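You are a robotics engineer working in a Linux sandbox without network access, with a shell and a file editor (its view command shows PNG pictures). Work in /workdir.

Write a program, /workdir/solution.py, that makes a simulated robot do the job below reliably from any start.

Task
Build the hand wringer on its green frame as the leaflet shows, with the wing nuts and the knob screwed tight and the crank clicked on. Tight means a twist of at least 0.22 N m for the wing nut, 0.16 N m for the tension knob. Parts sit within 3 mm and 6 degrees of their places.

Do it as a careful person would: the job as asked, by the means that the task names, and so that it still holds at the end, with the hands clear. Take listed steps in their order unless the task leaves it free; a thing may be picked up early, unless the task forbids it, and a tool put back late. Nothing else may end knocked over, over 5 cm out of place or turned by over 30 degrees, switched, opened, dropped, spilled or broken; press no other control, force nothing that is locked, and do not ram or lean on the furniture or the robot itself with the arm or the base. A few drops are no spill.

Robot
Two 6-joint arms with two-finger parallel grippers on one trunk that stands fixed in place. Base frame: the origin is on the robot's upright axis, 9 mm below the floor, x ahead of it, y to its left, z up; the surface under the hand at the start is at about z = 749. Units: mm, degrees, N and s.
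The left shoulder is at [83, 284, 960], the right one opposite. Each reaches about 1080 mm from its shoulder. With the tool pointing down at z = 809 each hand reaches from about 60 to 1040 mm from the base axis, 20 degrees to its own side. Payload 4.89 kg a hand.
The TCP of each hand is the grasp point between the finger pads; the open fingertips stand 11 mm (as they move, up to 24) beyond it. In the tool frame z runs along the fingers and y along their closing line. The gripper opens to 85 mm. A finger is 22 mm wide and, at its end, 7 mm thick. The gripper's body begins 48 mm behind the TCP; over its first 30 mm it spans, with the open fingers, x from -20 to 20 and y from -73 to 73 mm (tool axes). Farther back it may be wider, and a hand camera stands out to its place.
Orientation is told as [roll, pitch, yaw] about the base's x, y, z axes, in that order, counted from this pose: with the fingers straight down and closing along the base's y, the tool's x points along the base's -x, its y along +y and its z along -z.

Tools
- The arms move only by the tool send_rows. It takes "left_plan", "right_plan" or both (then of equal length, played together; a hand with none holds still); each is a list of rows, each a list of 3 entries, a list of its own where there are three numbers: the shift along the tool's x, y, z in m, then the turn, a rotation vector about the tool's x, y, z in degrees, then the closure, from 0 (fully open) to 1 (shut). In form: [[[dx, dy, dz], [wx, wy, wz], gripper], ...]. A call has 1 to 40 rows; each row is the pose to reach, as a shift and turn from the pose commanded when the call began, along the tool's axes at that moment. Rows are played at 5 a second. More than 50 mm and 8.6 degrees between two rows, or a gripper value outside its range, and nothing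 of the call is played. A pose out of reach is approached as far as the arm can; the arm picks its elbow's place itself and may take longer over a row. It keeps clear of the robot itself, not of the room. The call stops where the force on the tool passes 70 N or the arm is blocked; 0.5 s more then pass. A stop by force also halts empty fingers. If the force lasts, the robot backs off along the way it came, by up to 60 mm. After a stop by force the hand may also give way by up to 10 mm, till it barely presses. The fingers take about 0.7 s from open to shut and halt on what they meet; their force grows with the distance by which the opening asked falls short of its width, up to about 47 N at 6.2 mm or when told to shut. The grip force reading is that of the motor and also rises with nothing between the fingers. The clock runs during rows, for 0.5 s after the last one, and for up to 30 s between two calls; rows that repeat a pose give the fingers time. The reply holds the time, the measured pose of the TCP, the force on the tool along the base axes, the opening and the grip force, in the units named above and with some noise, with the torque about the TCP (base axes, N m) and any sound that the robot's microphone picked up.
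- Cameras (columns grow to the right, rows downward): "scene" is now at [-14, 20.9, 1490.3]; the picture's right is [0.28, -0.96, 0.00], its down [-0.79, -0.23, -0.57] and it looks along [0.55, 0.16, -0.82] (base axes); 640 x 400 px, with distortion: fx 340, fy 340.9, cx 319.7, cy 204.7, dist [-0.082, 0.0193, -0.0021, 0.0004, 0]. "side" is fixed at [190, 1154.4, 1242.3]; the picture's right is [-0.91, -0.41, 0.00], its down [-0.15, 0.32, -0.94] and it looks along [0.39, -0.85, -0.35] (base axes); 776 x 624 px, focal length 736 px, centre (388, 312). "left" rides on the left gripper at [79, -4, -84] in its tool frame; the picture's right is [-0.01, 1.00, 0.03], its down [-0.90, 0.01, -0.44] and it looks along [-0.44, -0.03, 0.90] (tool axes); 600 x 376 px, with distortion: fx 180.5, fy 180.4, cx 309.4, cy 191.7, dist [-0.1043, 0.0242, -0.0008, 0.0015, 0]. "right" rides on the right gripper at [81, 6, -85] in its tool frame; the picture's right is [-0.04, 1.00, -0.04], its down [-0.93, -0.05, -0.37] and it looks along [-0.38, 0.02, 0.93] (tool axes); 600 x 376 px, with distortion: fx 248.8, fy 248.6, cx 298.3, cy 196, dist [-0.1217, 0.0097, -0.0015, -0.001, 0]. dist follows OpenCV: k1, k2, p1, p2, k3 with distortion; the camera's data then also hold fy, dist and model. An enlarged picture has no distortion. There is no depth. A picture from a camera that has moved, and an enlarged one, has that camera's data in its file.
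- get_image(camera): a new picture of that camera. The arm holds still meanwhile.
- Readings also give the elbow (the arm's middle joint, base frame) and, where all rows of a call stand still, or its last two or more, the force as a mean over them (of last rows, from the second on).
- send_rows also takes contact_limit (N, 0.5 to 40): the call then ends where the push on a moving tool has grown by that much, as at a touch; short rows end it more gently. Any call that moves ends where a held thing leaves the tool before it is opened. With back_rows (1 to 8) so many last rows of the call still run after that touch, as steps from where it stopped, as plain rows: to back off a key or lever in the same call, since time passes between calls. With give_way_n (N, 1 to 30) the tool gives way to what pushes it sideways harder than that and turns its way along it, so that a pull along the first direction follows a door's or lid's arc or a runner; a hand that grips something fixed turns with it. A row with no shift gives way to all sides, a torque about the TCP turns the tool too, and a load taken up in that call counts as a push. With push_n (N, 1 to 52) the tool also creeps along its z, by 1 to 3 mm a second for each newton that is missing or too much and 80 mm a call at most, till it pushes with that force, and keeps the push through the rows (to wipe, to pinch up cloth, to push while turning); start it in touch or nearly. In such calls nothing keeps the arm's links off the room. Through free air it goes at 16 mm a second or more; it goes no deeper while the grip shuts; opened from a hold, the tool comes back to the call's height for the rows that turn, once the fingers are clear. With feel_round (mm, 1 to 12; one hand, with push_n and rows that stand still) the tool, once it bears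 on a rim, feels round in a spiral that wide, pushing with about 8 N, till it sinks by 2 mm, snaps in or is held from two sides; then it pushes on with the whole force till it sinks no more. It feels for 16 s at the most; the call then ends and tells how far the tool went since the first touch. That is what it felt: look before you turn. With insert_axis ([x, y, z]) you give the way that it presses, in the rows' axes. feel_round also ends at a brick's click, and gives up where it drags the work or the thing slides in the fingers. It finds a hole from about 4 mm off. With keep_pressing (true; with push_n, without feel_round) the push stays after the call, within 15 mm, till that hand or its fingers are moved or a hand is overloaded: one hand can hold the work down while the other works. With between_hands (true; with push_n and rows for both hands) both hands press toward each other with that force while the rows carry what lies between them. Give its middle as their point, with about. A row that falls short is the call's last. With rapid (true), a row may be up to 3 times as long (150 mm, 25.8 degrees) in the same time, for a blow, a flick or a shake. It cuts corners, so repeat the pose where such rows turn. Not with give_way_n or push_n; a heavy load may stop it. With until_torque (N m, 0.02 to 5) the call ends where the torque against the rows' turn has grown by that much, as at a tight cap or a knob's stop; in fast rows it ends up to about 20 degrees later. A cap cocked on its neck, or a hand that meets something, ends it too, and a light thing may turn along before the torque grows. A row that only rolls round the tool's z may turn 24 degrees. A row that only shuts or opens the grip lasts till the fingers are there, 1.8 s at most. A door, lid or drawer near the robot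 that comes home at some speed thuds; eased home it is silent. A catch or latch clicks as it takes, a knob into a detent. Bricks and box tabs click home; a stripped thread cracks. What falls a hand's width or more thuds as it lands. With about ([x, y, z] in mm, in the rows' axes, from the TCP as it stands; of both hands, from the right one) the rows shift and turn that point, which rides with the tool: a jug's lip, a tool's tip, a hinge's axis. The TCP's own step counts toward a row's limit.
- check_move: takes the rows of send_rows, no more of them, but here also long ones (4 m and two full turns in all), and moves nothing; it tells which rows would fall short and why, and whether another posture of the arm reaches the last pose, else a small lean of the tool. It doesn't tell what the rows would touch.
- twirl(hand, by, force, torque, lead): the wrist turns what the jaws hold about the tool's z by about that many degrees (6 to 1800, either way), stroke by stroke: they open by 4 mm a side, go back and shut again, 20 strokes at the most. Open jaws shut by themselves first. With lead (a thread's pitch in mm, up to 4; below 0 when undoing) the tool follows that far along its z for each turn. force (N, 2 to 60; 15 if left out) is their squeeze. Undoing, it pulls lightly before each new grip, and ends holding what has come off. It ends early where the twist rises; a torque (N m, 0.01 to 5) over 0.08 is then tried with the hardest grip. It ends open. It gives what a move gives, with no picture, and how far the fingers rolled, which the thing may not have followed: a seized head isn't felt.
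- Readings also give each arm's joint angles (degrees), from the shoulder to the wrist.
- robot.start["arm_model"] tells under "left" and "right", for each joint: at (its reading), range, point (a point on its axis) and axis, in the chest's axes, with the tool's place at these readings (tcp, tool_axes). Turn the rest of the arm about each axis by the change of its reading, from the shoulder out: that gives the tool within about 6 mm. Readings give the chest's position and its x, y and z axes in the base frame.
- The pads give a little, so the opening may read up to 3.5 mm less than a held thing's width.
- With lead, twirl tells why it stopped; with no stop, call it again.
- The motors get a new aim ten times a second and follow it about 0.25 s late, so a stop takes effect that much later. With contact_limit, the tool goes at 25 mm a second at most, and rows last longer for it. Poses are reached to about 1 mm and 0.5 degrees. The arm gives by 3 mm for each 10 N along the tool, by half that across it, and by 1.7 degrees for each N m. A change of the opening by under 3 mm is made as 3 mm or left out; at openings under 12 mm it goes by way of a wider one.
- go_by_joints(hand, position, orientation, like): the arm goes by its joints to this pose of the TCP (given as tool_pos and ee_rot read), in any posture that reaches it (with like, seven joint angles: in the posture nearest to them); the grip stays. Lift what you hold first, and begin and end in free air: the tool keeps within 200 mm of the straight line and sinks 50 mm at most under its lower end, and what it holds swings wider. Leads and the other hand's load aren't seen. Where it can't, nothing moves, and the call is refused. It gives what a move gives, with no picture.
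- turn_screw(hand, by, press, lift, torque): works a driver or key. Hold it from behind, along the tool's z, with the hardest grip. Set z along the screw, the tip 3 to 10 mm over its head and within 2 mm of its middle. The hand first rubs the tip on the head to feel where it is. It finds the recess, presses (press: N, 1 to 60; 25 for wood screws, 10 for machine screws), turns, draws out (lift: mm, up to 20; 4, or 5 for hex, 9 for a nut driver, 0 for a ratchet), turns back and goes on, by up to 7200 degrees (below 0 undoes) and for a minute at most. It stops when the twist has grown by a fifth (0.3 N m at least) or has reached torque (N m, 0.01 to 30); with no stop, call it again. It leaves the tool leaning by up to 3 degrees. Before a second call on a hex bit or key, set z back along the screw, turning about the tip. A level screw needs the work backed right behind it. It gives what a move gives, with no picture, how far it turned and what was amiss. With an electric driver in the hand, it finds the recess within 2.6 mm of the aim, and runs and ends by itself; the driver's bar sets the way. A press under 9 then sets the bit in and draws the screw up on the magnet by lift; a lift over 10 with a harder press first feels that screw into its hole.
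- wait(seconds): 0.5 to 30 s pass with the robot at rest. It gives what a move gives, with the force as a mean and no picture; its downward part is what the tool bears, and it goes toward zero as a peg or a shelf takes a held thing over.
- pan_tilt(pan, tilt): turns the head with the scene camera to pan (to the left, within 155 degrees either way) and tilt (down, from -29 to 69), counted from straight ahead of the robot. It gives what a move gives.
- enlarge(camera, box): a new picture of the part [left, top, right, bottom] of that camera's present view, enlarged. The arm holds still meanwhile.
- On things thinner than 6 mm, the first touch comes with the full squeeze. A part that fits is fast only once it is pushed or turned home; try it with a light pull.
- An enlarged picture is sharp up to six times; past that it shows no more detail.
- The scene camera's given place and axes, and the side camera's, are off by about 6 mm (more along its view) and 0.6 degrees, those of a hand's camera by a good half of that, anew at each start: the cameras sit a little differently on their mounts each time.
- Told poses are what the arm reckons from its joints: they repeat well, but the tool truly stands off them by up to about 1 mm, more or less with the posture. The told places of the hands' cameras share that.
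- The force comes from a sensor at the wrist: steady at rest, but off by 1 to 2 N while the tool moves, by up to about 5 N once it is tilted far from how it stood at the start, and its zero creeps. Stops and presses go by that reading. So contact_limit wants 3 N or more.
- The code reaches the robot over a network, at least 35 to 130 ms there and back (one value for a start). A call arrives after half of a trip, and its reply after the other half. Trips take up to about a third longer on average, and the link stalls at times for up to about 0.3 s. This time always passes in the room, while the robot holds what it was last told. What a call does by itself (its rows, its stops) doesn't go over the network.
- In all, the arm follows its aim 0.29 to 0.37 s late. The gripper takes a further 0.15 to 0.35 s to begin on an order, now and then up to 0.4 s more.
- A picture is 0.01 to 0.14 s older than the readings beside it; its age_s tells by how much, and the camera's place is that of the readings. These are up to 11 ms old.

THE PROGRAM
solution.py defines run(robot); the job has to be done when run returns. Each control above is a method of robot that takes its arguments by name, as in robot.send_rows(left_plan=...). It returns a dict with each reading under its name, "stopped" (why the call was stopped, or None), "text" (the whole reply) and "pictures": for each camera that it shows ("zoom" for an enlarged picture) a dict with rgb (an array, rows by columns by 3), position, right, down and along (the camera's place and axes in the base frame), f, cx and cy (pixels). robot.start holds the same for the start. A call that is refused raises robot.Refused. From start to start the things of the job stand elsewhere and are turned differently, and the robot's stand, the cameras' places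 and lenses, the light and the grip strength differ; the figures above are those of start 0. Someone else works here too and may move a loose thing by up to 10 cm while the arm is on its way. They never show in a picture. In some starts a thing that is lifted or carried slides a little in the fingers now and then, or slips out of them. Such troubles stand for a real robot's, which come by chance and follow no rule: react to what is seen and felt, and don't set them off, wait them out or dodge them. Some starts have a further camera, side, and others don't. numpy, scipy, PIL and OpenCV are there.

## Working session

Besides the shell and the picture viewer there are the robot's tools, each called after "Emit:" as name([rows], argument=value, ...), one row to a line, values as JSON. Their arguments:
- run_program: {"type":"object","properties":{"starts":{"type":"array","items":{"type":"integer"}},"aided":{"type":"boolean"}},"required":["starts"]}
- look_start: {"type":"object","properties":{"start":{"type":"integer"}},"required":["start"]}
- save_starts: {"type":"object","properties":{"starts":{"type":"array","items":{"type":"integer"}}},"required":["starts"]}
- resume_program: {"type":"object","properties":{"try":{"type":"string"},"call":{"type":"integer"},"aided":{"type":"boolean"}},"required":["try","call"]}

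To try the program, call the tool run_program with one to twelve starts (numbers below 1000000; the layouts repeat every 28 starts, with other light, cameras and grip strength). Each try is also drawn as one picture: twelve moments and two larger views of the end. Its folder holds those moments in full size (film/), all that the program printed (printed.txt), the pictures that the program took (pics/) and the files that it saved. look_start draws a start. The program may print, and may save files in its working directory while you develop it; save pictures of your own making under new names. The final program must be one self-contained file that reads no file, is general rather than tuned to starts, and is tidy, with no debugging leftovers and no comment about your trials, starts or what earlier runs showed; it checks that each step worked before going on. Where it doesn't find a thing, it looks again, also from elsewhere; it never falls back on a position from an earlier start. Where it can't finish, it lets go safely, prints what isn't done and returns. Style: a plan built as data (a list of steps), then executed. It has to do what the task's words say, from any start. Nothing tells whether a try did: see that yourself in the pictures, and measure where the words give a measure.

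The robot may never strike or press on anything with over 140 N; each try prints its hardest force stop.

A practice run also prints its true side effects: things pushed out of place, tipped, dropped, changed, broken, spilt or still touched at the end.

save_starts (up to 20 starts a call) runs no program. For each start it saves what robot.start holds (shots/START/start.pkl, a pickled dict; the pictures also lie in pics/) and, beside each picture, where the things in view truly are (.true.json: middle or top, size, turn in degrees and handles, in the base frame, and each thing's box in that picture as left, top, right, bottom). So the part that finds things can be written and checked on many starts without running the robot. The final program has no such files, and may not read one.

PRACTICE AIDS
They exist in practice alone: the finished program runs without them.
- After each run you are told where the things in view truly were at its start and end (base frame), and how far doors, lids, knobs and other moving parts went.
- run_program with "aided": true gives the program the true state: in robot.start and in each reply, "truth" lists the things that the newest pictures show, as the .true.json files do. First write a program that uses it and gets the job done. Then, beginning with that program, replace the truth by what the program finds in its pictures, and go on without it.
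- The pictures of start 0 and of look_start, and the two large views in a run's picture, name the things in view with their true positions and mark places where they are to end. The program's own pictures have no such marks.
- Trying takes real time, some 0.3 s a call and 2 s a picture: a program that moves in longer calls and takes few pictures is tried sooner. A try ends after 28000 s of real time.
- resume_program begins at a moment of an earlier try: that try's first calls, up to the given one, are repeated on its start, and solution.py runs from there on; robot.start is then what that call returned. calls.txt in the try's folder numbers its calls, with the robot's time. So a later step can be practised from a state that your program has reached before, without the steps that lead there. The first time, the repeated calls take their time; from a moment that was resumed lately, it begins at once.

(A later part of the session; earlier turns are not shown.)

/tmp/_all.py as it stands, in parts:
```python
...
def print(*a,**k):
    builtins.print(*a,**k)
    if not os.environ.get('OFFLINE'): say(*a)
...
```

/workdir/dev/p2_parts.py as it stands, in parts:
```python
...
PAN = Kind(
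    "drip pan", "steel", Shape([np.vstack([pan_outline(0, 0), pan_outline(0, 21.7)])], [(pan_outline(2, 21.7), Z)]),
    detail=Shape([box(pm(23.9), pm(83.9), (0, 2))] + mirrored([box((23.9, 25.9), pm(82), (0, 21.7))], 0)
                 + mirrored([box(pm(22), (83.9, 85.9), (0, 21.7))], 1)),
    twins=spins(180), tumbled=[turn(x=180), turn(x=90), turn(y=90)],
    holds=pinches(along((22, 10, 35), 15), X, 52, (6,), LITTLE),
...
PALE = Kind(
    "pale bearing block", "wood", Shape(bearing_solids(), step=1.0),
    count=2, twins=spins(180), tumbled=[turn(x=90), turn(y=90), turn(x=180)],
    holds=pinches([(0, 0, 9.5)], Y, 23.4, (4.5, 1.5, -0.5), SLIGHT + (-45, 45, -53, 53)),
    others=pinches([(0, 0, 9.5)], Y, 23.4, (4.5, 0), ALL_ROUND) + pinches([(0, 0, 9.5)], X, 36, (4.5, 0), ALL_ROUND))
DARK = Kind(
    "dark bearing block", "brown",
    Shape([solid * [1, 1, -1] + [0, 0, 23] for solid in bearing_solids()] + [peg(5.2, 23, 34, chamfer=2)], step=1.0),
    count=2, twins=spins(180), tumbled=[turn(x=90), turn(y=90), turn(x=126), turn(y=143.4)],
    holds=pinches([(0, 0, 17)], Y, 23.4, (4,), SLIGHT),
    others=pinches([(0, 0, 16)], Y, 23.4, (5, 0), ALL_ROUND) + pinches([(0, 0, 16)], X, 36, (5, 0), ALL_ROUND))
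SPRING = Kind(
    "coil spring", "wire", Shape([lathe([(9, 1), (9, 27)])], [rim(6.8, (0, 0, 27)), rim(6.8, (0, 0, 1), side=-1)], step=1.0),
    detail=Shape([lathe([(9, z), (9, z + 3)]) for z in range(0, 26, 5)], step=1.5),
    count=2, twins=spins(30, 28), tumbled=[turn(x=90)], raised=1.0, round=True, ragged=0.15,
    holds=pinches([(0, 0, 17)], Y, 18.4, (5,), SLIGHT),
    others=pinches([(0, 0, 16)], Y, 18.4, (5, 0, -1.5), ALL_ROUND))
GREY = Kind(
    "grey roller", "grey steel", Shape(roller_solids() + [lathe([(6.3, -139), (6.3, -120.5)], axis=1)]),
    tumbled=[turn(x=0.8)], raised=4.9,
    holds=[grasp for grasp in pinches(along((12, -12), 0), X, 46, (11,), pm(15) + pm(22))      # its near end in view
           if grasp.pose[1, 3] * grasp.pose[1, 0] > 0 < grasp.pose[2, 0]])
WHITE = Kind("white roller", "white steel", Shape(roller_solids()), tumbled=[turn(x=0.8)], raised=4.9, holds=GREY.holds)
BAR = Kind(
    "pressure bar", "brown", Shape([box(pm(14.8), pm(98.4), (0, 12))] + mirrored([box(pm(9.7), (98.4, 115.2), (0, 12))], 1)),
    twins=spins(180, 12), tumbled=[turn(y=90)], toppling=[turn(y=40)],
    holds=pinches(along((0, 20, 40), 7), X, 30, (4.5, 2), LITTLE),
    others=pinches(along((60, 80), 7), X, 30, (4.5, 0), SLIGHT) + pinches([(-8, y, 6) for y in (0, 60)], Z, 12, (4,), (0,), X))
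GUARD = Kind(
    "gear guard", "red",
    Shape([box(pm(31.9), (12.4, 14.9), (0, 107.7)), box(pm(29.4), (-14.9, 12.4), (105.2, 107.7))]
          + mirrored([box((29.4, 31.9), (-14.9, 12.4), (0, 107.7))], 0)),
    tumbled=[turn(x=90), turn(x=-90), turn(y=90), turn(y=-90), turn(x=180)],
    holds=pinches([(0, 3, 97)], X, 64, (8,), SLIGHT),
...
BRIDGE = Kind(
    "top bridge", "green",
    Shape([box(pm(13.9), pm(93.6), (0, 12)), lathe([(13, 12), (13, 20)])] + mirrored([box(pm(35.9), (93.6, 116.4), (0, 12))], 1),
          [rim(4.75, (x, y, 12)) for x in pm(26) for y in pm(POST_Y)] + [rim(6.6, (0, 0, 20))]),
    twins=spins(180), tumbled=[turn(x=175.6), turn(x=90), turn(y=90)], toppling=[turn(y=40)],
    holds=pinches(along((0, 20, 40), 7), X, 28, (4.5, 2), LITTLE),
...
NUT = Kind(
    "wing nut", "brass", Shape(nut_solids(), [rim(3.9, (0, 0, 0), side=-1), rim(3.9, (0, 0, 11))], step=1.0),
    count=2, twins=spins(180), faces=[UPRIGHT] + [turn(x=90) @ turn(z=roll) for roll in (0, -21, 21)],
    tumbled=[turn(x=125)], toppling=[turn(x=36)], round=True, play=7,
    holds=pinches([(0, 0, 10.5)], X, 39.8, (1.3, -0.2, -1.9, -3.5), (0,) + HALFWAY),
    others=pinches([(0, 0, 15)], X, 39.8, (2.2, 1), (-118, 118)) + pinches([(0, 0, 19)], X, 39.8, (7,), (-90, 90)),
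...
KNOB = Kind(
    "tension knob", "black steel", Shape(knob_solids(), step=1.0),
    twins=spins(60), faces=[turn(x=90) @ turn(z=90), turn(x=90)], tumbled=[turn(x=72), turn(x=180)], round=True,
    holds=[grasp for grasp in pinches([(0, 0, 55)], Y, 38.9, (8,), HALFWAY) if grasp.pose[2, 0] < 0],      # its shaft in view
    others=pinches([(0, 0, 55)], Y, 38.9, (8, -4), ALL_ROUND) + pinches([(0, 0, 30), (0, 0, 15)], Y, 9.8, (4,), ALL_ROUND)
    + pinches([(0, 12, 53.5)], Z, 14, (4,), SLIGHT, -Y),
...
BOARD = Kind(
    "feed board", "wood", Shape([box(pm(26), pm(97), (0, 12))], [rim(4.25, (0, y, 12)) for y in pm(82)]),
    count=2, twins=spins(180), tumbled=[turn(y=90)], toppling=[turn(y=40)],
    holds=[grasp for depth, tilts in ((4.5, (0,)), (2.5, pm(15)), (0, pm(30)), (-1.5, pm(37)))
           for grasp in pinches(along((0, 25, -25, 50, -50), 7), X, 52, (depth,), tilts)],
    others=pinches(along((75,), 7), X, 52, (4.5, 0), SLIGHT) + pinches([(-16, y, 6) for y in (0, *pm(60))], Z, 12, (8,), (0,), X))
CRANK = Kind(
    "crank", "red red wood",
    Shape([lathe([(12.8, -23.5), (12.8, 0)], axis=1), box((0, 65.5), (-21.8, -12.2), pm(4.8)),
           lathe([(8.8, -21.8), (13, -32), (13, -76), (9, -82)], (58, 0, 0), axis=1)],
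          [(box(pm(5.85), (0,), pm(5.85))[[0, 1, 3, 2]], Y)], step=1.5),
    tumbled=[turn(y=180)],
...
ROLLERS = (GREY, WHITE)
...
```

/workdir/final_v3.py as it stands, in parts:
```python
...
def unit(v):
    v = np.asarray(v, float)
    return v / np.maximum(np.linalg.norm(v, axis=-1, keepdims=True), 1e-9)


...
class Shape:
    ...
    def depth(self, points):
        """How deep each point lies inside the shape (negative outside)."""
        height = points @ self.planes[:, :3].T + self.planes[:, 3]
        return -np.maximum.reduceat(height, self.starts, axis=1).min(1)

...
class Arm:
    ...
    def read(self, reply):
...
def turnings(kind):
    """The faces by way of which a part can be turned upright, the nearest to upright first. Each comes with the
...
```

View /tmp/m1.png

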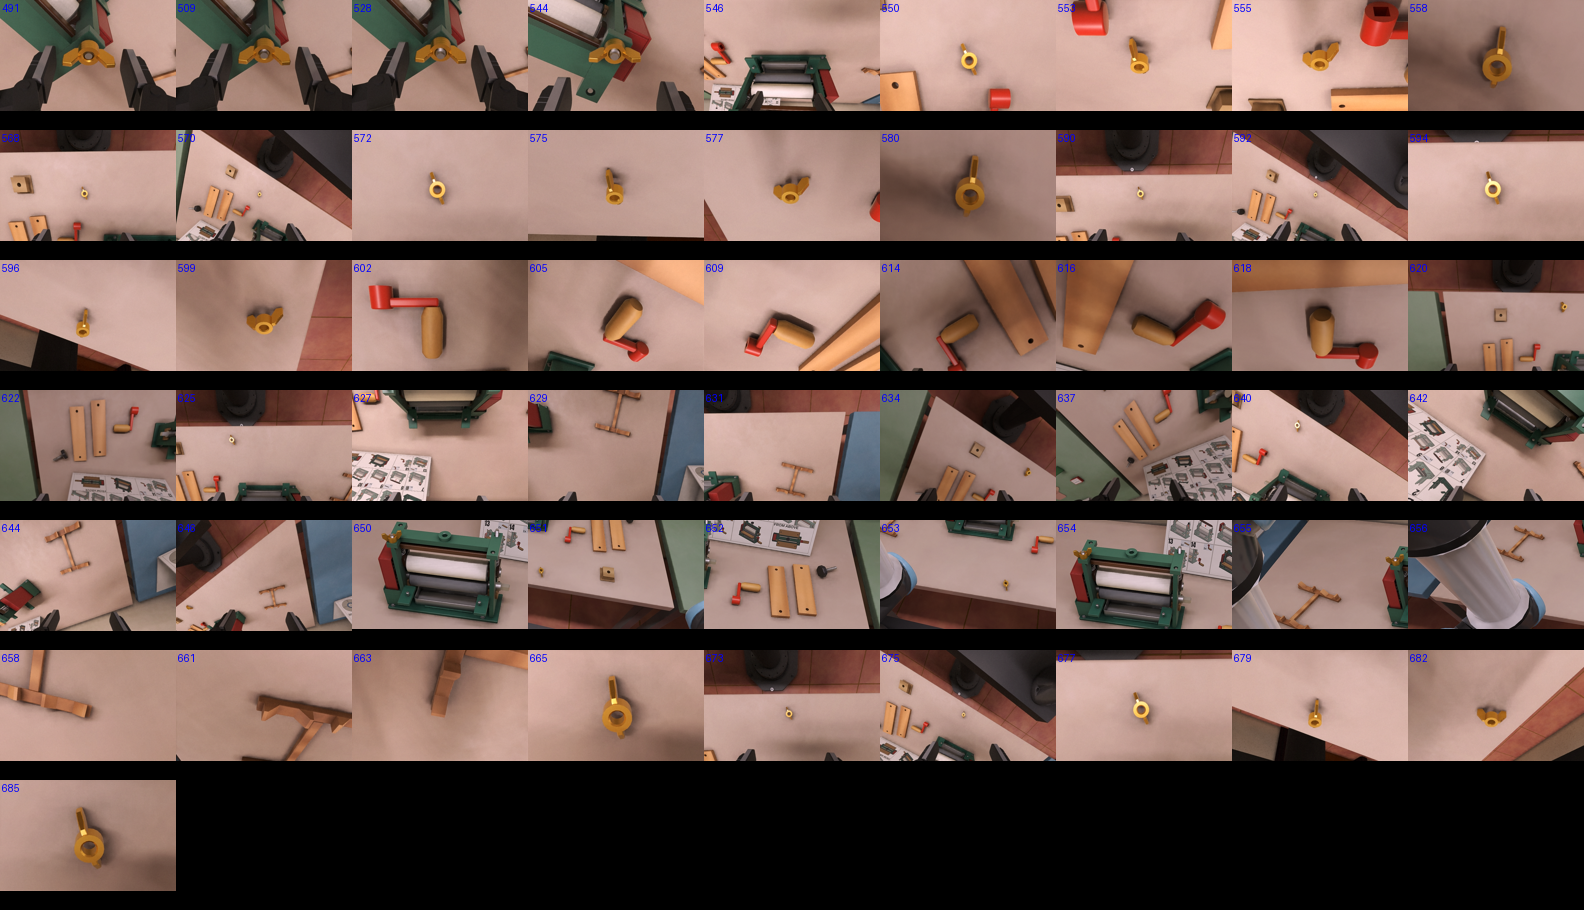

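```bash
cd /workdir/runs/053_start319/pics && cat > /tmp/mz.py <<'EOF'
import glob,sys
from PIL import Image,ImageDraw
def mont(sel,out,cols=9,w=176,h=115):
    fs=sorted((f for f in glob.glob('*_zoom.png') if sel(int(f.split('_')[0]))),key=lambda f:int(f.split('_')[0]))
    im=Image.new('RGB',(cols*w,h*((len(fs)+cols-1)//cols)))
    for k,f in enumerate(fs):
        a=Image.open(f).convert('RGB'); a.thumbnail((w,h)); ImageDraw.Draw(a).text((2,2),f.split('_')[0],fill='blue'); im.paste(a,(w*(k%cols),h*(k//cols)))
    im.save(out); print(len(fs))
EOF
PYTHONPATH=/tmp python3 -c "
from mz import *
mont(lambda n:232<=n<=312,'/tmp/m1.png',6,260,166)
mont(lambda n:n in (550,553,555,558,665,653),'/tmp/m2.png',3,450,290)
"
```

```text
14
6
```

View /tmp/m1.png

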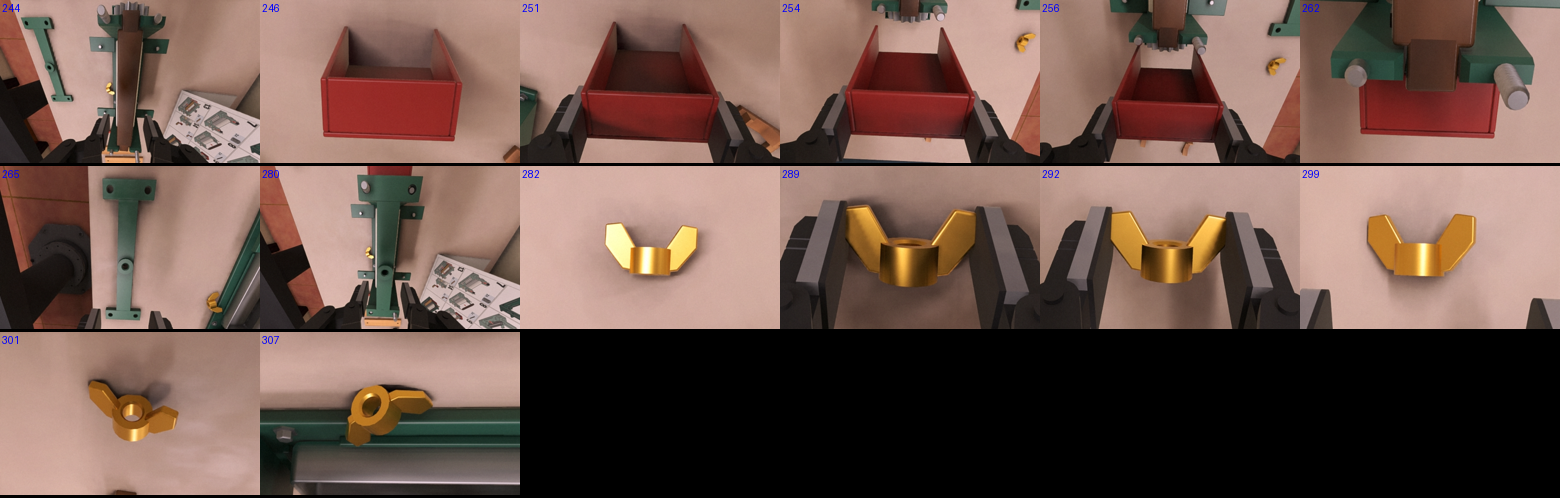

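View /tmp/m2.png

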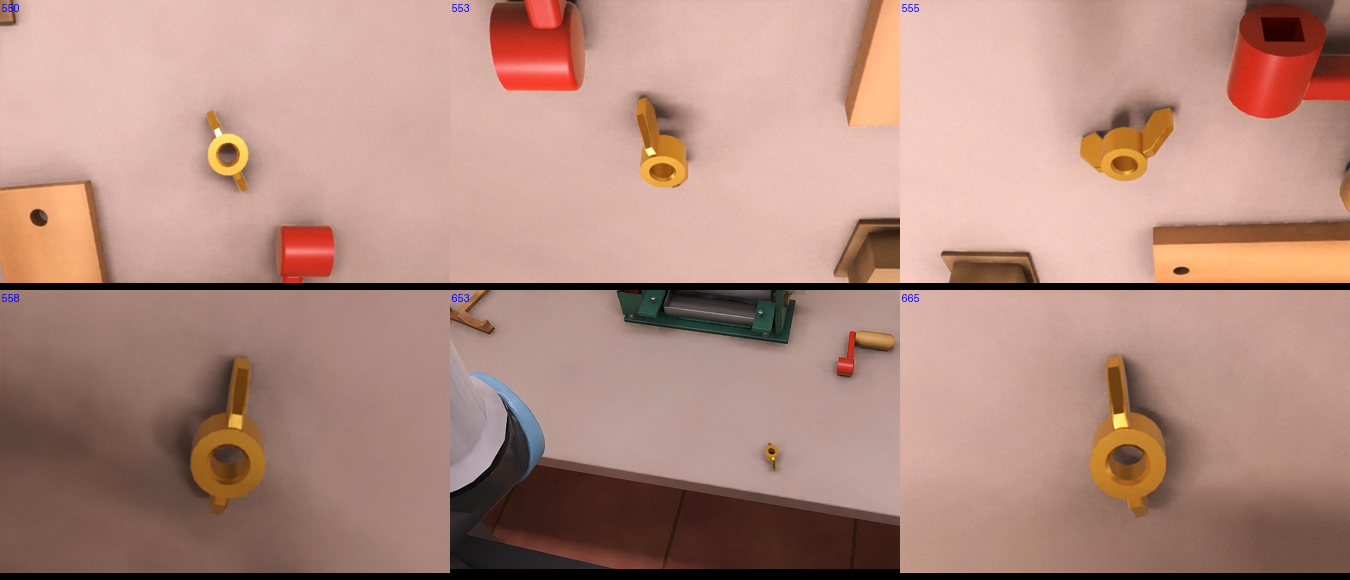

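```bash
cd /workdir/dev; sed -n 1,135p p2_parts.py; grep -n "def nut_solids" -A10 p2_parts.py
```

```text
# ---------------------------------------------------------------- the gripper

X, Y, Z = np.eye(3)
FULL_GAP = 85.0


def fingertip(gap):
    """How far the fingertips stand beyond the TCP at this opening."""
    return math.sqrt(57.5 ** 2 - (37 - (FULL_GAP - gap) / 2) ** 2) - 33


def slab(half, outline):
    return np.array([(x, y, z) for y, z in outline for x in pm(half)], float)


@functools.lru_cache(None)
def gripper(gap, whole=True):
    """The gripper in the tool's axes, at an opening of whole millimetres; if whole, with its wrist and camera."""
    y, t = gap / 2, fingertip(gap)
    swing = math.asin(37 / 57.5) - math.asin((37 - (FULL_GAP - gap) / 2) / 57.5)
    ky = 30.6 + 31.5 * math.cos(swing) + 3.75 * math.sin(swing)
    kz = -83.5 + 31.5 * math.sin(swing) - 3.75 * math.cos(swing)
    finger = [box(pm(11), (y, y + 7), (t - 37.5, t)),
              slab(7.5, [(y + 7, t - 4), (y + 12.5, t - 6), (y + 13, t - 38), (y + 7, t - 38)]),
              slab(13.5, [(y + 7, t - 42), (y + 28, t - 44), (y + 31, t - 49), (ky + 6, kz), (ky, kz - 6), (ky - 6, kz)]),
              slab(19.5, [(y + 2, t - 43), (y + 8, t - 38), (y + 14, t - 44), (19, -82), (8, -77)]),
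              slab(7, [(25, -90), (ky, kz - 6), (ky, kz + 6), (25, -78)])]
    body = [np.vstack([box(pm(17), pm(24), (-60,)), lathe([(39, -100), (39, -145)], sides=12)]),
            box(pm(17), pm(20), (-60, -50.5)),
            lathe([(41, -145), (41, -200)], sides=12), box((-55, -30), pm(25), (-130, -85)),
            apply(shift(86, 0, -94) @ turn(y=-25), box(pm(19), pm(21), pm(17))), box((35, 80), pm(8), (-130, -98))]
    return Shape(mirrored(finger, 1) + (body if whole else body[:2]), step=5.0)


PADS = Shape(mirrored([box((9.4, 9.5), (45.3, 50.7), (-25, 10.1))], 1),      # the open pads' grey sides and far edges
             [(box(pm(9.5), (side * 42.4,), (-25, 10.1))[[0, 1, 3, 1]], -side * Y) for side in (1, -1)], step=1.5)


@dataclass(eq=False)
class Grasp:
    pose: np.ndarray      # of the tool, in the part's axes
    width: float
    cost: float = 0.0
    slack: float = 13.0   # how much wider the fingers open

    @property
    def opening(self):
        return min(FULL_GAP, self.width + self.slack)

    def narrow(self):
        return replace(self, slack=7.0)


ALL_ROUND = tuple(range(-180, 180, 15))


def pinches(points, closing, width, beyond, tilts=(0,), approach=-Z):
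    """Grasps that close through one of the points and whose fingertips reach so far beyond it; the tool is
    tilted about the closing line, and either way round. Earlier points and depths are the better ones."""
    found = []
    for (i, point), (j, depth), tilt in itertools.product(enumerate(points), enumerate(beyond), tilts):
        z = turn(*closing * tilt)[:3, :3] @ approach
        T = shift(*(point + z * (depth - fingertip(width))))
        T[:3, :3] = np.c_[np.cross(closing, z), closing, z]
        found += [Grasp(T @ turn(z=spin), width, 0.5 * i + j + abs(tilt) / 15) for spin in (0, 180)]
    return found


def along(ys, z):
    return [(0, y, z) for y in ys]


# ---------------------------------------------------------------- the wringer
# The frame's axes: x across it, y along the rollers toward the gears, z up from the table under its middle.

POST_Y, POST_TOP, SLOT_FLOOR, STUD_TOP = 105.0, 198.0, 58.0, 226.3
GREY_AXIS, WHITE_AXIS, BAR_TOP, BRIDGE_TOP = 82.0, 127.5, 191.0, 210.0
STUDS = ((-26.0, POST_Y), (26.0, -POST_Y))


def rim(radius, at, axis=2, side=1):
    return lathe([(radius, 0)], at, axis, 16), side * np.eye(3)[axis]


def peg(radius, bottom, top, x=0.0, y=0.0, chamfer=1.2):
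    return lathe([(radius, bottom), (radius, top - chamfer), (radius - chamfer, top)], (x, y, 0), sides=16)


def frame_shape():
    post = np.vstack([box((10.5, 36), (100, 110), (SLOT_FLOOR, POST_TOP - 5)), box((13.5, 36), (101.5, 108.5), (POST_TOP,))])
    solids = mirrored([post, box((30.2, 83.8), (73.2, 99.8), (73, 80)), peg(3.5, 80, 91.3, 60, 82)], 0, 1)
    solids += mirrored([box(pm(36), (100, 110), (8, SLOT_FLOOR)), box(pm(19.8), (88, 91), (8, 12))], 1)
    solids += mirrored([box((28, 31), pm(59.8), (8, 12)), box((32.8, 36.6), (110, 149), (50, 60)),
                        box((24, 32.8), (110, 117), (50, 59))], 0)
    solids += [box(pm(44.6), (-121.8, 150.5), (0, 8)), box(pm(36.6), (110, 149), (8, 50)),
               box(pm(36.6), (149, 152.3), (50, 60.5))]
    for x, y in STUDS:
        solids += [peg(4, POST_TOP, STUD_TOP, x, y, 1.0), peg(3.85, POST_TOP, 208.3, -x, y)]
    return Shape(solids, step=3.0)


def bearing_solids():
    horn = np.vstack([box((10.3, 18), (5.7, 11.7), (14,)), box((11.8, 18), (7.1, 11.7), (23,))])
    return [box(pm(10), pm(5.7), (0, 14))] + mirrored([box(pm(18), (5.7, 11.7), (0, 14))], 1) + mirrored([horn], 0, 1)


def roller_solids():
    return [lathe([(21, -91.5), (23, -89.5), (23, 89.5), (21, 91.5)], axis=1, sides=32),
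            lathe([(9.9, -120.5), (9.9, 120.5)], axis=1), lathe([(25.8, 120.5), (25.8, 132.5)], axis=1)]


def pan_outline(inset, z):
    corner = np.array([(19.9, 79.9, z)]) + (6 - inset) * np.array([X, unit(X + Y), Y])
    return np.vstack([corner, corner[::-1] * [-1, 1, 1], corner * [-1, -1, 1], corner[::-1] * [1, -1, 1]])


def nut_solids():
    outline = ((6, 1.8), (11.5, 1.8), (19.8, 12), (19.8, 21.3), (12.8, 21.3), (6, 10))
    return [lathe([(9, 0), (9, 11)])] + mirrored([np.array([(x, y, z) for x, z in outline for y in pm(1.8)])], 0)


def knob_solids():
    head = lathe([(10.2, 44.6), (19.1, 48.4), (19.1, 59), (17.6, 60.5)], sides=36)
    lobes = 1 + 0.04 * np.cos(6 * np.arctan2(head[:, 1:2], head[:, :1])) * [1, 1, 0]
    return [head * lobes, lathe([(4, 0), (4.9, 1), (4.9, 44.6)], sides=16)]


def leaflet_shape():
    lean = turn(y=30)
    cells = [box((0,), (y, y + 134.4), (z, z + 87))[[0, 1, 3, 2]] for y in (-201.6, -67.2, 67.2) for z in (8, 95, 182)]
    return Shape([apply(lean, box((0, 2), pm(210), (0, 297)))], [(apply(lean, cell), -lean[:3, 0]) for cell in cells], step=6.0)

120:def nut_solids():
121-    outline = ((6, 1.8), (11.5, 1.8), (19.8, 12), (19.8, 21.3), (12.8, 21.3), (6, 10))
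122-    return [lathe([(9, 0), (9, 11)])] + mirrored([np.array([(x, y, z) for x, z in outline for y in pm(1.8)])], 0)
123-
124-
125-def knob_solids():
126-    head = lathe([(10.2, 44.6), (19.1, 48.4), (19.1, 59), (17.6, 60.5)], sides=36)
127-    lobes = 1 + 0.04 * np.cos(6 * np.arctan2(head[:, 1:2], head[:, :1])) * [1, 1, 0]
128-    return [head * lobes, lathe([(4, 0), (4.9, 1), (4.9, 44.6)], sides=16)]
129-
130-
```

```bash
cd /workdir/dev; sed -n 1,181p p6_hand.py | grep -v "say(\|case(\|dbg("; grep -n "def set_down" -A32 p6_hand.py | grep -v "say(\|case(\|dbg("
```

```text
# ---------------------------------------------------------------- taking, turning over and setting down

MOST_LEAN = 56.0


@dataclass
class Way:
    """A way to hold a part, and where it is then brought."""
    cost: float
    arm: Arm
    grasp: Grasp
    goal: np.ndarray = None      # the pose to which the part is first carried
    seat: np.ndarray = None      # in the frame's axes
    release: float = 0.0         # how far above the seat the hand must let go


def strain(arm, tool):
    """How awkward the pose is for the arm."""
    posture = -tool[2, 2] > math.cos(math.radians(MOST_LEAN)) and arm.posture(tool)
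    if not posture or abs(posture[1]) > 168:
        return math.inf
    return max(0, -arm.side * posture[0] - 20) / 30 + abs(posture[1]) / 90 + 3 * (1 + tool[2, 2]) + 4 * arm.dazzled


def lowest(tool, gap):
    return apply(tool, gripper(round(gap)).corners)[:, 2].min()


def tool_for(kind, pose, grasp):
    """The tool's pose for a grasp of a lying thing. However a round thing has rolled, the fingers close as nearly
    level as it allows, and go no deeper than level ones."""
    if not kind.round or abs(pose[2, 2]) > 0.5:
        return pose @ grasp.pose
    roll = wrap(heading(pose[2]) + 90 - heading(grasp.pose[:3, 1]), 180)
    level, tool = (pose @ turn(z=angle) @ grasp.pose for angle in (roll, np.clip(roll, -kind.play, kind.play)))
    return lifted(tool, lowest(level, grasp.width) - lowest(tool, grasp.width))


def is_rolled(kind, pose):
    """Whether it is a wing nut that has rolled onto the tip of one wing."""
    return kind is NUT and abs(pose[2, 0]) > 0.2 and abs(pose[2, 2]) < 0.5


@functools.lru_cache(None)
def fits_round(kind, grasp):
    """Whether the open hand goes round the part without touching it."""
    return all(distance(gripper(round(grasp.opening)), backed(grasp.pose, k), kind.shape, UPRIGHT, 2) > 1.5 for k in (0, 15, 30))


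def serves(kind, face, grasp):
    """Whether a part on this face, on a bare table, can be taken or set down with this grasp."""
    tool = tool_for(kind, face, grasp)
    return (-tool[2, 2] > math.cos(math.radians(MOST_LEAN)) and lowest(tool, grasp.width) > 1.25
            and lowest(tool, grasp.opening) > 1.25 and fits_round(kind, grasp))


@functools.lru_cache(None)
def turnings(kind):
    """The faces by way of which a part can be turned upright, the nearest to upright first. Each comes with the
    grasps that set it down on that face, and with those that take it on from there."""
    grasps = (*kind.holds, *kind.others)
    found = [(face, [g for g in grasps if serves(kind, face, g)], ()) for face in kind.faces[:1] + kind.toppling]
    left = kind.faces[1:2] + kind.tumbled
    for _ in range(3):
        useful = set(kind.holds).union(*(setting for _, setting, _ in found))
        onward = [[g for g in grasps if g in useful and any(serves(kind, face @ twin, g) for twin in kind.twins)]
                  for face in left]
        found += [(face, [g for g in grasps if serves(kind, face, g)], taking) for face, taking in zip(left, onward) if taking]
        left = [face for face, taking in zip(left, onward) if not taking]
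    return found


def breadths(thing):
    """How broad the lying thing is, degree by degree round it."""
    return np.ptp([thing.corners @ turn(z=yaw)[:3, 0] for yaw in range(180)], axis=1)


def rough_grasps(thing):
    """Grasps that close on a thing any way round, just above where it lies; on a long one also toward its ends."""
    radius = thing.kind.shape.radius
    for yaw in np.argmin(breadths(thing)) + np.arange(0, 180, 15):
        closing, lengthwise = turn(z=yaw)[:3, :2].T
        reach = (thing.corners - thing.centre) @ closing
        middle, width = thing.centre + closing * (reach.min() + reach.max()) / 2, np.ptp(reach)
        points = [middle] + [middle + lengthwise * way for way in pm(radius - 55) if radius > 80]
        for grasp in pinches(points, closing, width, (9,), SLIGHT + HALFWAY) if width < FULL_GAP - 10 else ():
            rise = thing.corners[:, 2].min() - lowest(grasp.pose, width / 2)
            for height in np.arange(1, min(np.ptp(thing.corners[:, 2]) / 2, 10), 4):
                yield Grasp(inv(thing.pose) @ lifted(grasp.pose, rise + height), width, grasp.cost + width / 10 + height, 9)


class Handler(Surveyor):
    def hover(self, arm, thing, tool, gap, margin):
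        """The pose behind this one from which the hand looks at the thing and comes at it; None if there is no room."""
        lengths = (0, 15, 30, 45, 60, 75, 90) + (125, 160) * bool(thing.kind.shape.radius > 70)
        free = list(itertools.takewhile(lambda T: self.is_clear(arm, [T], gap, margin, skip=[thing], floor=False),
                                        (backed(tool, length) for length in lengths)))
        return free[-1] if len(free) > 4 else None

    def outward(self, pose):
        """The direction that leads from this pose away from the frame's side."""
        across = self.frame.pose[:3, 0]
        return across * np.sign(across @ (pose - self.frame.pose)[:3, 3])

    def lift_off(self, arm, thing, tool, grasp, margin=1.0):
        """The way by which the thing is lifted: straight up, out of its guides or out from under the frame; or None."""
        if thing.caught:
            way = between(tool, lifted(tool, thing.caught), 15)
            return way if self.is_clear(arm, way, grasp.width, margin, skip=[thing]) else None
        load = Load(thing, grasp, inv(grasp.pose))
        touching = [other for other in self.things if other is not self.frame and other is not thing
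                    and distance(thing.kind.shape, tool @ load.pose, other.kind.shape, other.pose, 3) < 3]
        for steps in (((0, 15), (0, 30), (0, 45)), ((0, 8), (15, 12), (30, 15), (45, 15), (60, 20), (75, 30))):
            way = [shift(*self.outward(tool) * out + Z * up) @ tool for out, up in steps]
            if self.is_clear(arm, way, grasp.width, margin, load=load, skip=touching) \
                    and (not touching or self.is_clear(arm, way, grasp.width, margin, skip=[thing])):
                return way
        return None

    def can_take(self, arm, thing, pose, grasp, margin=2.5):
        """If the hand has room to take the thing at this pose with this grasp, the way by which it lifts it."""
        tool = tool_for(thing.kind, pose, grasp)
        misses = sum(np.less(apart(tool @ spin, other), (20, 7.5)).all() for other in self.misses for spin in spins(180))
        if misses > 1 or (is_rolled(thing.kind, pose) and grasp.pose[2, 2] > 0.2):
            return None
        return (lowest(tool, grasp.width) > self.table + margin - 1.25
                and fits_round(thing.kind, grasp) and self.hover(arm, thing, tool, grasp.opening, margin) is not None
                and self.lift_off(arm, thing, tool, grasp, margin - 1.5))

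    def takes(self, thing, pose, ways):
        """Those ways in which the thing can be taken, the best first, each with the twin pose that it applies to."""
        rated = [(way.cost + strain(way.arm, tool_for(thing.kind, pose @ twin, way.grasp)), way, pose @ twin)
                 for way, twin in itertools.product(ways, thing.kind.twins)]
        rated = [(cost + more, way, twin, grasp) for cost, way, twin in rated
                 for more, grasp in ((0, way.grasp), (4, way.grasp.narrow))]
        for cost, way, twin, grasp in sorted(rated, key=lambda r: r[0]):
            lift = cost + way.cost < math.inf and self.can_take(way.arm, thing, twin, grasp)
            if lift:
                if way.goal is None or self.can_carry(way.arm, thing, way.goal, grasp, lift[-1]):
                    yield replace(way, grasp=grasp), twin, cost
                else:
                    way.cost = math.inf

    def free_spots(self, thing):
        """Bare places on the table for setting the thing down, the roomy and near ones first."""
        low, high = self.area.min(0), self.area.max(0)
        spots = np.array([(x, y) for x in np.arange(low[0], high[0], 20) for y in np.arange(low[1], high[1], 20)])
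        sides = ConvexHull(self.area).equations
        radius = thing.kind.shape.radius
        inside = -(spots @ sides[:, :2].T + sides[:, 2]).max(1)
        others = np.vstack([apply(t.pose, t.kind.shape.skin[::2])[:, :2] for t in self.things if t is not thing])
        room = KDTree(others).query(spots)[0]
        detour = np.linalg.norm(spots - thing.centre[:2], axis=1) + np.linalg.norm(spots - self.frame.centre[:2], axis=1)
        worth = np.minimum(room, 110) + 0.4 * np.minimum(inside, 130) - 0.08 * detour
        found = []
        for spacing, most in ((55, 6), (130, 18), (55, 28)):
            for k in np.argsort(-worth):
                if inside[k] > 0.6 * radius and room[k] > min(radius + 10, 50) and len(found) < most \
                        and all(np.linalg.norm(spots[k] - spot) > spacing for spot in found):
                    found.append(spots[k])
        return found

    def rests(self, thing, face):
        """Poses on this face in which the thing has room on the table."""
        for spot, yaw in itertools.product(self.free_spots(thing), range(0, 360, 30)):
            rest = shift(*spot, self.table) @ turn(z=yaw) @ face
            if all(distance(thing.kind.shape, lifted(rest, height), t.kind.shape, t.pose, 10) >= 10
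                   for height in (0, 65) for t in self.things if t is not thing):
                yield rest

    def can_carry(self, arm, thing, goal, grasp, tool):
        """Whether the thing, held with this grasp, can be carried to the goal from this pose of the tool."""
        return self.route(arm, tool, goal @ grasp.pose, grasp.width, Load(thing, grasp, inv(grasp.pose))) is not None

    def can_put(self, arm, thing, rest, grasp, tool):
        return (strain(arm, rest @ grasp.pose) < math.inf and self.can_take(arm, thing, rest, grasp)
                and self.is_clear(arm, [lifted(rest, up) @ grasp.pose for up in (12, 25, 40)], grasp.width, 4, skip=[thing])
                and self.can_carry(arm, thing, lifted(rest, 25), grasp, tool))

295:    def set_down(self, arm, rest):
296-        load = arm.load
297-        self.bring(arm, lifted(rest, 25))
298-        self.measure_load(arm)
299-        arm.feel_to(load.tool_at(lifted(rest, 25)), 10, 5)
300-        if not arm.feel_to(load.tool_at(lifted(rest, 5)), 5, 5):
301-            arm.feel_to(load.tool_at(lifted(rest, -1.5)), 4, 1.5)
303-        self.let_go(arm, "loose")
304-        load.thing.pose = rest
305-
306-    def is_open(self, spot, thing):
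307-        """Whether a hand has room to lean every way over this spot of the table."""
308-        tools = [shift(*spot, self.table + 30) @ turn(*lean) @ DOWN for lean in 25 * np.array([X, -X, Y, -Y])]
309-        return any(self.is_clear(arm, tools, FULL_GAP, 3, skip=[thing], floor=False) for arm in self.arms)
310-
311-    def way_out(self, arm, load, goals):
312-        """The shifts by which the hand draws a thing, just above what it lies on and with as much room as it finds,
313-        as near as it gets to one of the goals; and how far from that it ends."""
314-        thing, tool = load.thing, load.thing.pose @ load.grasp.pose
315-        height = 14 if distance(thing.kind.shape, thing.pose, FRAME.shape, self.frame.pose, 3) < 3 else 4
316-        ways, front, seen = [(math.inf, [])], [(0, math.inf, (0, 0), [shift(z=height)])], {(0, 0)}
317-        while front and len(seen) < 450 and ways[-1][0] > 20:
318-            _, far, cell, way = heapq.heappop(front)
319-            ways += [(far, way + [shift(*cell, 3)])] * (math.hypot(*cell) > 70)
320-            for x, y in set(itertools.product(*((v - 20, v, v + 20) for v in cell))) - seen:
321-                seen.add((x, y))
322-                steps = [shift((x + cell[0]) / 2, (y + cell[1]) / 2, height), shift(x, y, height)]
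323-                room = min(self.clearance(arm, step @ tool, load.grasp.width, load, limit=20, floor=False) or 0 for step in steps)
324-                if room >= min(math.hypot(x, y) / 20, 6):
325-                    left = np.linalg.norm(goals - thing.centre[:2] - (x, y), axis=1).min()
326-                    heapq.heappush(front, (left + 600 / room, left, (x, y), way + steps))
327-        return min(ways, key=lambda way: way[0])[::-1]
```

```bash
cd /workdir/dev; sed -n 135,186p p2_parts.py; grep -n "def best_pose" -A48 p4_see.py p5*.py | grep -v "say(\|case(\|dbg(" | cut -d- -f3-; grep -n "tumbled" p[3-7]*.py; cat x_drop.py | head -60; cat t_after.py | head -50
```

```text
def spins(step, height=0.0):
    """Turns about z in these steps; with a height, also those of a part of that height turned upside down."""
    flips = [UPRIGHT] + [shift(z=height) @ turn(y=180)] * bool(height)
    return [flip @ turn(z=angle) for flip in flips for angle in range(0, 360, step)]


UPRIGHT = np.eye(4)


@dataclass(eq=False)
class Kind:
    name: str
    paints: str                   # of its solids, in order; the last one is for all the rest
    shape: Shape
    detail: Shape = None          # its shape with inner walls or coils, where only these tell how it lies
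    count: int = 1
    twins: tuple = (UPRIGHT,)     # turns that leave it the same
    faces: tuple = (UPRIGHT,)     # turns from its own axes to the ways in which it lies; it is set down on the first
    tumbled: tuple = ()           # further ways in which it may come to lie
    toppling: tuple = ()          # leans from which it topples onto the first face
    holds: tuple = ()             # grasps with which it is fitted
    others: tuple = ()            # further grasps, to move it or to turn it over on the table
    raised: float = 0.0           # how far above the table it is kept
    round: bool = False           # whether its turn about its own z is of no account
    play: float = 90.0            # how far a round thing may be turned against the fingers that take it
    ragged: float = 0.0           # the share of its outline that shows no edge
    wrench: Grasp = None          # the grasp with which it is screwed down
    pitch: float = 0.0

    def __post_init__(self):
        self.detail = self.detail or self.shape
        self.faces = [self.resting(face, self.raised) for face in self.faces]
        self.tumbled = [self.resting(face, 0) for face in self.tumbled]
        self.toppling = [self.resting(face, 0) for face in self.toppling]

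    def resting(self, face, height):
        x, y, _ = apply(face, self.shape.centre)
        return shift(-x, -y, height - apply(face, self.shape.corners)[:, 2].min()) @ face


LITTLE = (0, -15, 15)
SLIGHT = LITTLE + (-30, 30)
HALFWAY = (-45, 45, -37, 37, -53, 53)

FRAME = Kind("frame", "green", frame_shape())
UPPER_FRAME = Shape([solid for solid in FRAME.shape.solids if solid[:, 2].max() > 15], step=6.0)
PAN = Kind(
    "drip pan", "steel", Shape([np.vstack([pan_outline(0, 0), pan_outline(0, 21.7)])], [(pan_outline(2, 21.7), Z)]),
    detail=Shape([box(pm(23.9), pm(83.9), (0, 2))] + mirrored([box((23.9, 25.9), pm(82), (0, 21.7))], 0)
                 + mirrored([box(pm(22), (83.9, 85.9), (0, 21.7))], 1)),
p4_see.py:230:def best_pose(views, kind, guess, screens):
    """How the thing lies, on whichever face or propped up, by close views from several sides; and that fit's support."""
    shape, pictures = kind.shape, [view.source for view in views]
    middle = apply(guess, shape.centre)
    steepest = max(views, key=lambda view: view.quality(middle))
    starts = [guess]
    for face in kind.faces + kind.tumbled:
        matches = sorted(steepest.match(kind, lying(kind, [face], middle[:2], steepest.level), 25), key=lambda m: -m[0])
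        for _ in range(2):
            starts += [pose for _, pose, _ in matches[:1]]
            matches = [m for m in matches if all(apart(m[1], starts[-1] @ twin)[1] > 50 for twin in kind.twins)]

    def worth(fit):
        edges = sum(evidence(picture, kind.detail, fit[0], screens) for picture in pictures)
        sunk = apply(fit[0], shape.corners)[:, 2].min() < steepest.level - 4
        return 0 if sunk else max(edges, 1) * fit[1] * rate(views, kind, fit[0]) ** 2
    flat = sorted((refine_lying(pictures, kind, start, (5, 3, 2, 1, 0.6), screens) for start in starts), key=worth)
    ray = (steepest.pose[:3, 3] - middle) / (steepest.pose[2, 3] - middle[2])
    propped = max((refine(pictures, shape, shift(*ray * height) @ pose, (6, 6, 6, 12, 12, 12), (8, 5, 4, 3, 2, 1, 0.6), screens)
                   for pose, _ in flat[-4:] for height in (2, 10)), key=worth)
    pose, support = propped if worth(propped) > 1.4 * worth(flat[-1]) else flat[-1]
    if kind is SPRING:      # its coils tell more than its outline
        support = np.mean([promise(picture, kind.detail, inv(picture.pose) @ pose, ()) for picture in pictures]) ** 2
    return pose, support
p4_see.py:236:    for face in kind.faces + kind.tumbled:
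p5b_survey.py:253:                seen = sorted(sightings(views, kind, kind.faces + kind.tumbled, known, 3), key=lambda s: -s[0])
p6_hand.py:65:    left = kind.faces[1:2] + kind.tumbled

# ---- experiment: the program's own fingers are opened in mid-carry, to practise the recovery
import random
_follow=Arm.follow
def _dropping(s,poses,gap=None,settle=0,**stops):
    poses=list(poses); load=s.load
    if load and not hasattr(load,'fate'): load.fate=random.random()
    lift=stops.get('contact_limit')==25
    if load and len(poses)>=3 and ((lift and load.fate<0.07) or (not stops and len(poses)>5 and 0.07<=load.fate<0.17) or (stops.get('contact_limit') in (4.5,10,6) and 0.17<=load.fate<0.27)):
        load.fate=1; k=random.randrange(1 if lift else 0,len(poses)-1); k=min(k,30 if lift or not stops else 1); back=inv(s.aim); rows=[]
        for i,p in enumerate(poses[:k+3]):
            d=six_of(back@p)
            if np.linalg.norm(d[3:])>165: break
            rows.append([(d[:3]/1000).tolist(),d[3:].tolist(),s.closure if i<k else float(np.clip(1-(load.gap+10)/FULL_GAP,0,1))])
        rows.append([rows[-1][0],rows[-1][1],float(np.clip(1-(load.gap+10)/FULL_GAP,0,1))])
        s.read(s.robot.send_rows(**{s.name+'_plan':rows})); s.reckon(poses[len(rows)-2]); s.load=None
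        _follow(s,[s.aim],0); s.load=load
        say('  DROP',s.robot._n,load.thing.kind.name,s.gap,s.pose[:3,3],s.pose[:3,3]-load.thing.centre)
        raise Trouble('let drop')
    return _follow(s,poses,gap,settle,**stops)
Arm.follow=_dropping
def skipped(w,step):
    print('SKIPPED',step.kind.name)
    for a in w.arms:
        try: w.free_hand(a)
        except Trouble: pass
    return step.kind in (NUT,KNOB,BOARD,GUARD)
_perform=Builder.perform
Builder.perform=lambda w,step:_perform(w,step) or skipped(w,step)
_print=print
def print(*a,**k):
    if 'Fitting' in str(a[0]): say(*a)
    else: _print(*a,**k)
# plan offline from the last saved inspection of a run: python3 t_after.py RUN KIND [n]
import sys; ARG=sys.argv[1:]; sys.argv=['x']
exec(open('/workdir/dev/t_plan.py').read().replace("__name__=='__main__'","False"))
def after(run,kind,n=None):
    f=open(run+'/inspect.pkl','rb'); C=[]
    while True:
        try: C.append(pickle.load(f))
        except EOFError: break
    c=[c for c in C if kind in c['kind'] and n in(None,c['n'])][-1]
    w=world(run+'/state_cal.pkl'); w.things=[Thing(KA[a],T,s) for a,T,s in c['things']]; w.frame=w.of(FRAME)[0]
    t=Thing(KA[c['kind']],c['after']); w.things.append(t)
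    st=[s for s in PLAN if s.kind is t.kind and not any(w.is_at(x,s) for x in w.of(t.kind,'fitted'))][0]
    return w,t,st
if __name__=='__main__' and ARG:
    w,t,st=after(ARG[0],ARG[1],int(ARG[2]) if ARG[2:] else None); t0=time.process_time()
    try: getattr(w,st.put)(st)
    except Trouble as e: LOG.append('FAIL %s'%e)
    _say(' '.join(LOG),round(time.process_time()-t0))
```

```bash
cd /workdir/dev; cp -r ../dev ../dev_bak_053; cat > t_stable.py <<'EOF'
import sys
exec(open(sys.argv[1]).read())
rng=np.random.default_rng(0)
for k in (PAN,PALE,DARK,SPRING,GREY,WHITE,BAR,GUARD,BRIDGE,NUT,KNOB,BOARD,CRANK):
    sh=k.detail if k is PAN else k.shape
    P=rng.uniform(sh.low,sh.high,(200000,3)); com=P[sh.depth(P)>0].mean(0)
    C=np.vstack(k.shape.solids); H=ConvexHull(C); V=C[H.vertices]-com
    # quasi-static basins: descend the support function from random directions
    N=unit(rng.normal(size=(1500,3)))
    for step in np.r_[np.full(150,0.03),np.full(60,0.01),np.full(40,0.003)]:
        c=unit(N[:,None]+step*unit(rng.normal(size=(len(N),10,3)))); c=np.concatenate([N[:,None],c],1)
        N=c[np.arange(len(N)),(c@V.T).max(2).argmin(1)]
    known=np.array([-(f@t)[2,:3] for f in k.faces+k.tumbled for t in k.twins])
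    ang=np.degrees(np.arccos(np.clip((N@known.T).max(1),-1,1)))
    if k.round and k is not NUT: ang=np.abs(np.degrees(np.arccos(N[:,2]))[:,None]-np.degrees(np.arccos(np.clip(known[:,2],-1,1)))).min(1)
    if k in ROLLERS: ang=np.abs(np.degrees(np.arcsin(N[:,1])))
    M=N[ang>8]; out=[]
    while len(M):
        d=np.max([M@(t[:3,:3]@M[0]) for t in k.twins],0)>0.985; out.append((round(d.sum()/15,1),M[0].round(2).tolist())); M=M[~d]
    print(k.name,sorted(out)[::-1][:5],'| turnings',len(turnings(k)),'of',len(k.faces[:2]+k.toppling+k.tumbled))
EOF
python3 t_stable.py ../final_v3.py; sed -n 186,213p p2_parts.py; sed -n 250,275p p2_parts.py
```

```text
drip pan [(np.float64(0.2), [-0.36, -0.0, -0.93]), (np.float64(0.1), [-0.52, -0.0, -0.85]), (np.float64(0.1), [-0.79, 0.0, -0.62])] | turnings 4 of 4
pale bearing block [] | turnings 4 of 4
dark bearing block [(np.float64(0.7), [0.0, -0.0, 1.0]), (np.float64(0.3), [-0.43, -0.29, 0.86]), (np.float64(0.2), [0.43, -0.29, 0.86])] | turnings 5 of 5
coil spring [] | turnings 2 of 2
grey roller [(np.float64(0.8), [0.0, 1.0, 0.0])] | turnings 2 of 2
white roller [(np.float64(1.0), [0.0, 1.0, -0.0]), (np.float64(0.3), [0.0, -1.0, -0.0])] | turnings 2 of 2
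pressure bar [(np.float64(1.9), [0.23, 0.0, 0.97]), (np.float64(1.6), [0.68, 0.0, 0.73]), (np.float64(1.4), [-0.92, -0.0, -0.39]), (np.float64(0.8), [-0.47, -0.0, -0.88]), (np.float64(0.3), [-0.98, 0.0, 0.22])] | turnings 3 of 3
gear guard [] | turnings 6 of 6
top bridge [(np.float64(0.3), [-0.26, -0.0, -0.97]), (np.float64(0.2), [-0.32, -0.0, 0.95]), (np.float64(0.2), [-0.8, 0.0, 0.6]), (np.float64(0.1), [0.65, -0.0, -0.76]), (np.float64(0.1), [0.48, -0.0, 0.88])] | turnings 5 of 5
wing nut [(np.float64(3.6), [0.0, 0.0, 1.0])] | turnings 4 of 4
tension knob [(np.float64(0.3), [0.0, -0.0, -1.0])] | turnings 4 of 4
feed board [(np.float64(42.2), [0.0, -0.0, 1.0]), (np.float64(0.6), [0.0, 1.0, 0.0]), (np.float64(0.5), [-0.33, -0.0, -0.94]), (np.float64(0.3), [0.89, -0.0, -0.45]), (np.float64(0.3), [0.66, -0.0, 0.75])] | turnings 3 of 3
crank [(np.float64(5.8), [0.23, 0.97, -0.0]), (np.float64(0.5), [-0.68, -0.72, 0.1]), (np.float64(0.3), [-0.28, -0.31, -0.91]), (np.float64(0.3), [-0.44, -0.48, -0.76]), (np.float64(0.3), [-0.68, -0.72, -0.09])] | turnings 2 of 2
                 + mirrored([box(pm(22), (83.9, 85.9), (0, 21.7))], 1)),
    twins=spins(180), tumbled=[turn(x=180), turn(x=90), turn(y=90)],
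    holds=pinches(along((22, 10, 35), 15), X, 52, (6,), LITTLE),
    others=pinches(along((0, 45), 15), X, 52, (6,), SLIGHT) + pinches(along((66,), 11), X, 52, (6, 1.5), ALL_ROUND)
    + pinches(along((0, 35), 7), X, 52, (6,), SLIGHT, Z)
    + pinches([(-14, y, 11) for y in (0, 70)], Z, 21.7, (6,), (0,) + HALFWAY, X))
PALE = Kind(
    "pale bearing block", "wood", Shape(bearing_solids(), step=1.0),
    count=2, twins=spins(180), tumbled=[turn(x=90), turn(y=90), turn(x=180)],
    holds=pinches([(0, 0, 9.5)], Y, 23.4, (4.5, 1.5, -0.5), SLIGHT + (-45, 45, -53, 53)),
    others=pinches([(0, 0, 9.5)], Y, 23.4, (4.5, 0), ALL_ROUND) + pinches([(0, 0, 9.5)], X, 36, (4.5, 0), ALL_ROUND))
DARK = Kind(
    "dark bearing block", "brown",
    Shape([solid * [1, 1, -1] + [0, 0, 23] for solid in bearing_solids()] + [peg(5.2, 23, 34, chamfer=2)], step=1.0),
    count=2, twins=spins(180), tumbled=[turn(x=90), turn(y=90), turn(x=126), turn(y=143.4)],
    holds=pinches([(0, 0, 17)], Y, 23.4, (4,), SLIGHT),
    others=pinches([(0, 0, 16)], Y, 23.4, (5, 0), ALL_ROUND) + pinches([(0, 0, 16)], X, 36, (5, 0), ALL_ROUND))
SPRING = Kind(
    "coil spring", "wire", Shape([lathe([(9, 1), (9, 27)])], [rim(6.8, (0, 0, 27)), rim(6.8, (0, 0, 1), side=-1)], step=1.0),
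    detail=Shape([lathe([(9, z), (9, z + 3)]) for z in range(0, 26, 5)], step=1.5),
    count=2, twins=spins(30, 28), tumbled=[turn(x=90)], raised=1.0, round=True, ragged=0.15,
    holds=pinches([(0, 0, 17)], Y, 18.4, (5,), SLIGHT),
    others=pinches([(0, 0, 16)], Y, 18.4, (5, 0, -1.5), ALL_ROUND))
GREY = Kind(
    "grey roller", "grey steel", Shape(roller_solids() + [lathe([(6.3, -139), (6.3, -120.5)], axis=1)]),
    tumbled=[turn(x=0.8)], raised=4.9,
    holds=[grasp for grasp in pinches(along((12, -12), 0), X, 46, (11,), pm(15) + pm(22))      # its near end in view
           if grasp.pose[1, 3] * grasp.pose[1, 0] > 0 < grasp.pose[2, 0]])
BOARD = Kind(
    "feed board", "wood", Shape([box(pm(26), pm(97), (0, 12))], [rim(4.25, (0, y, 12)) for y in pm(82)]),
    count=2, twins=spins(180), tumbled=[turn(y=90)], toppling=[turn(y=40)],
    holds=[grasp for depth, tilts in ((4.5, (0,)), (2.5, pm(15)), (0, pm(30)), (-1.5, pm(37)))
           for grasp in pinches(along((0, 25, -25, 50, -50), 7), X, 52, (depth,), tilts)],
    others=pinches(along((75,), 7), X, 52, (4.5, 0), SLIGHT) + pinches([(-16, y, 6) for y in (0, *pm(60))], Z, 12, (8,), (0,), X))
CRANK = Kind(
    "crank", "red red wood",
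    Shape([lathe([(12.8, -23.5), (12.8, 0)], axis=1), box((0, 65.5), (-21.8, -12.2), pm(4.8)),
           lathe([(8.8, -21.8), (13, -32), (13, -76), (9, -82)], (58, 0, 0), axis=1)],
          [(box(pm(5.85), (0,), pm(5.85))[[0, 1, 3, 2]], Y)], step=1.5),
    tumbled=[turn(y=180)],
    holds=[g for side in (-Z, Z) for g in pinches([(58, -45, 0), (58, -62, 0)], X, 26, (10, 7, 5), SLIGHT, side)],
    others=[g for side in (-Z, Z) for g in pinches([(28, -17, 0)], Y, 9.8, (9, 4), SLIGHT, side)
            + pinches([(0, -12, 0)], Y, 23.5, (8, 4), SLIGHT, side)])
SQUARE = Shape([np.vstack([box(pm(5.5), (-17.3, 0), pm(5.5)), box(pm(4), (-18.8,), pm(4))]),      # the grey roller's end
                lathe([(9.9, 0), (9.9, 3.5)], axis=1)], step=0.7)
STAND = Kind(
    "wooden stand", "wood", Shape([box(pm(26), pm(26), (0, 3.3)), box(pm(20), pm(20), (3.3, 24))]),
    twins=spins(90), faces=[UPRIGHT, turn(x=180)])
CRADLE = Kind("cradle", "wood", Shape([box(pm(20), pm(49), (0, 5))] + mirrored([box(pm(72), (48, 62), (0, 8))], 1)))
LEAFLET = Kind("leaflet", "print", leaflet_shape())
ROLLERS = (GREY, WHITE)
FACING = (FRAME, LEAFLET)      # these face the robot
LOOSE = (GUARD, BRIDGE, CRANK, BOARD, BAR, GREY, WHITE, PAN, KNOB, STAND, DARK, NUT, PALE, SPRING)
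```

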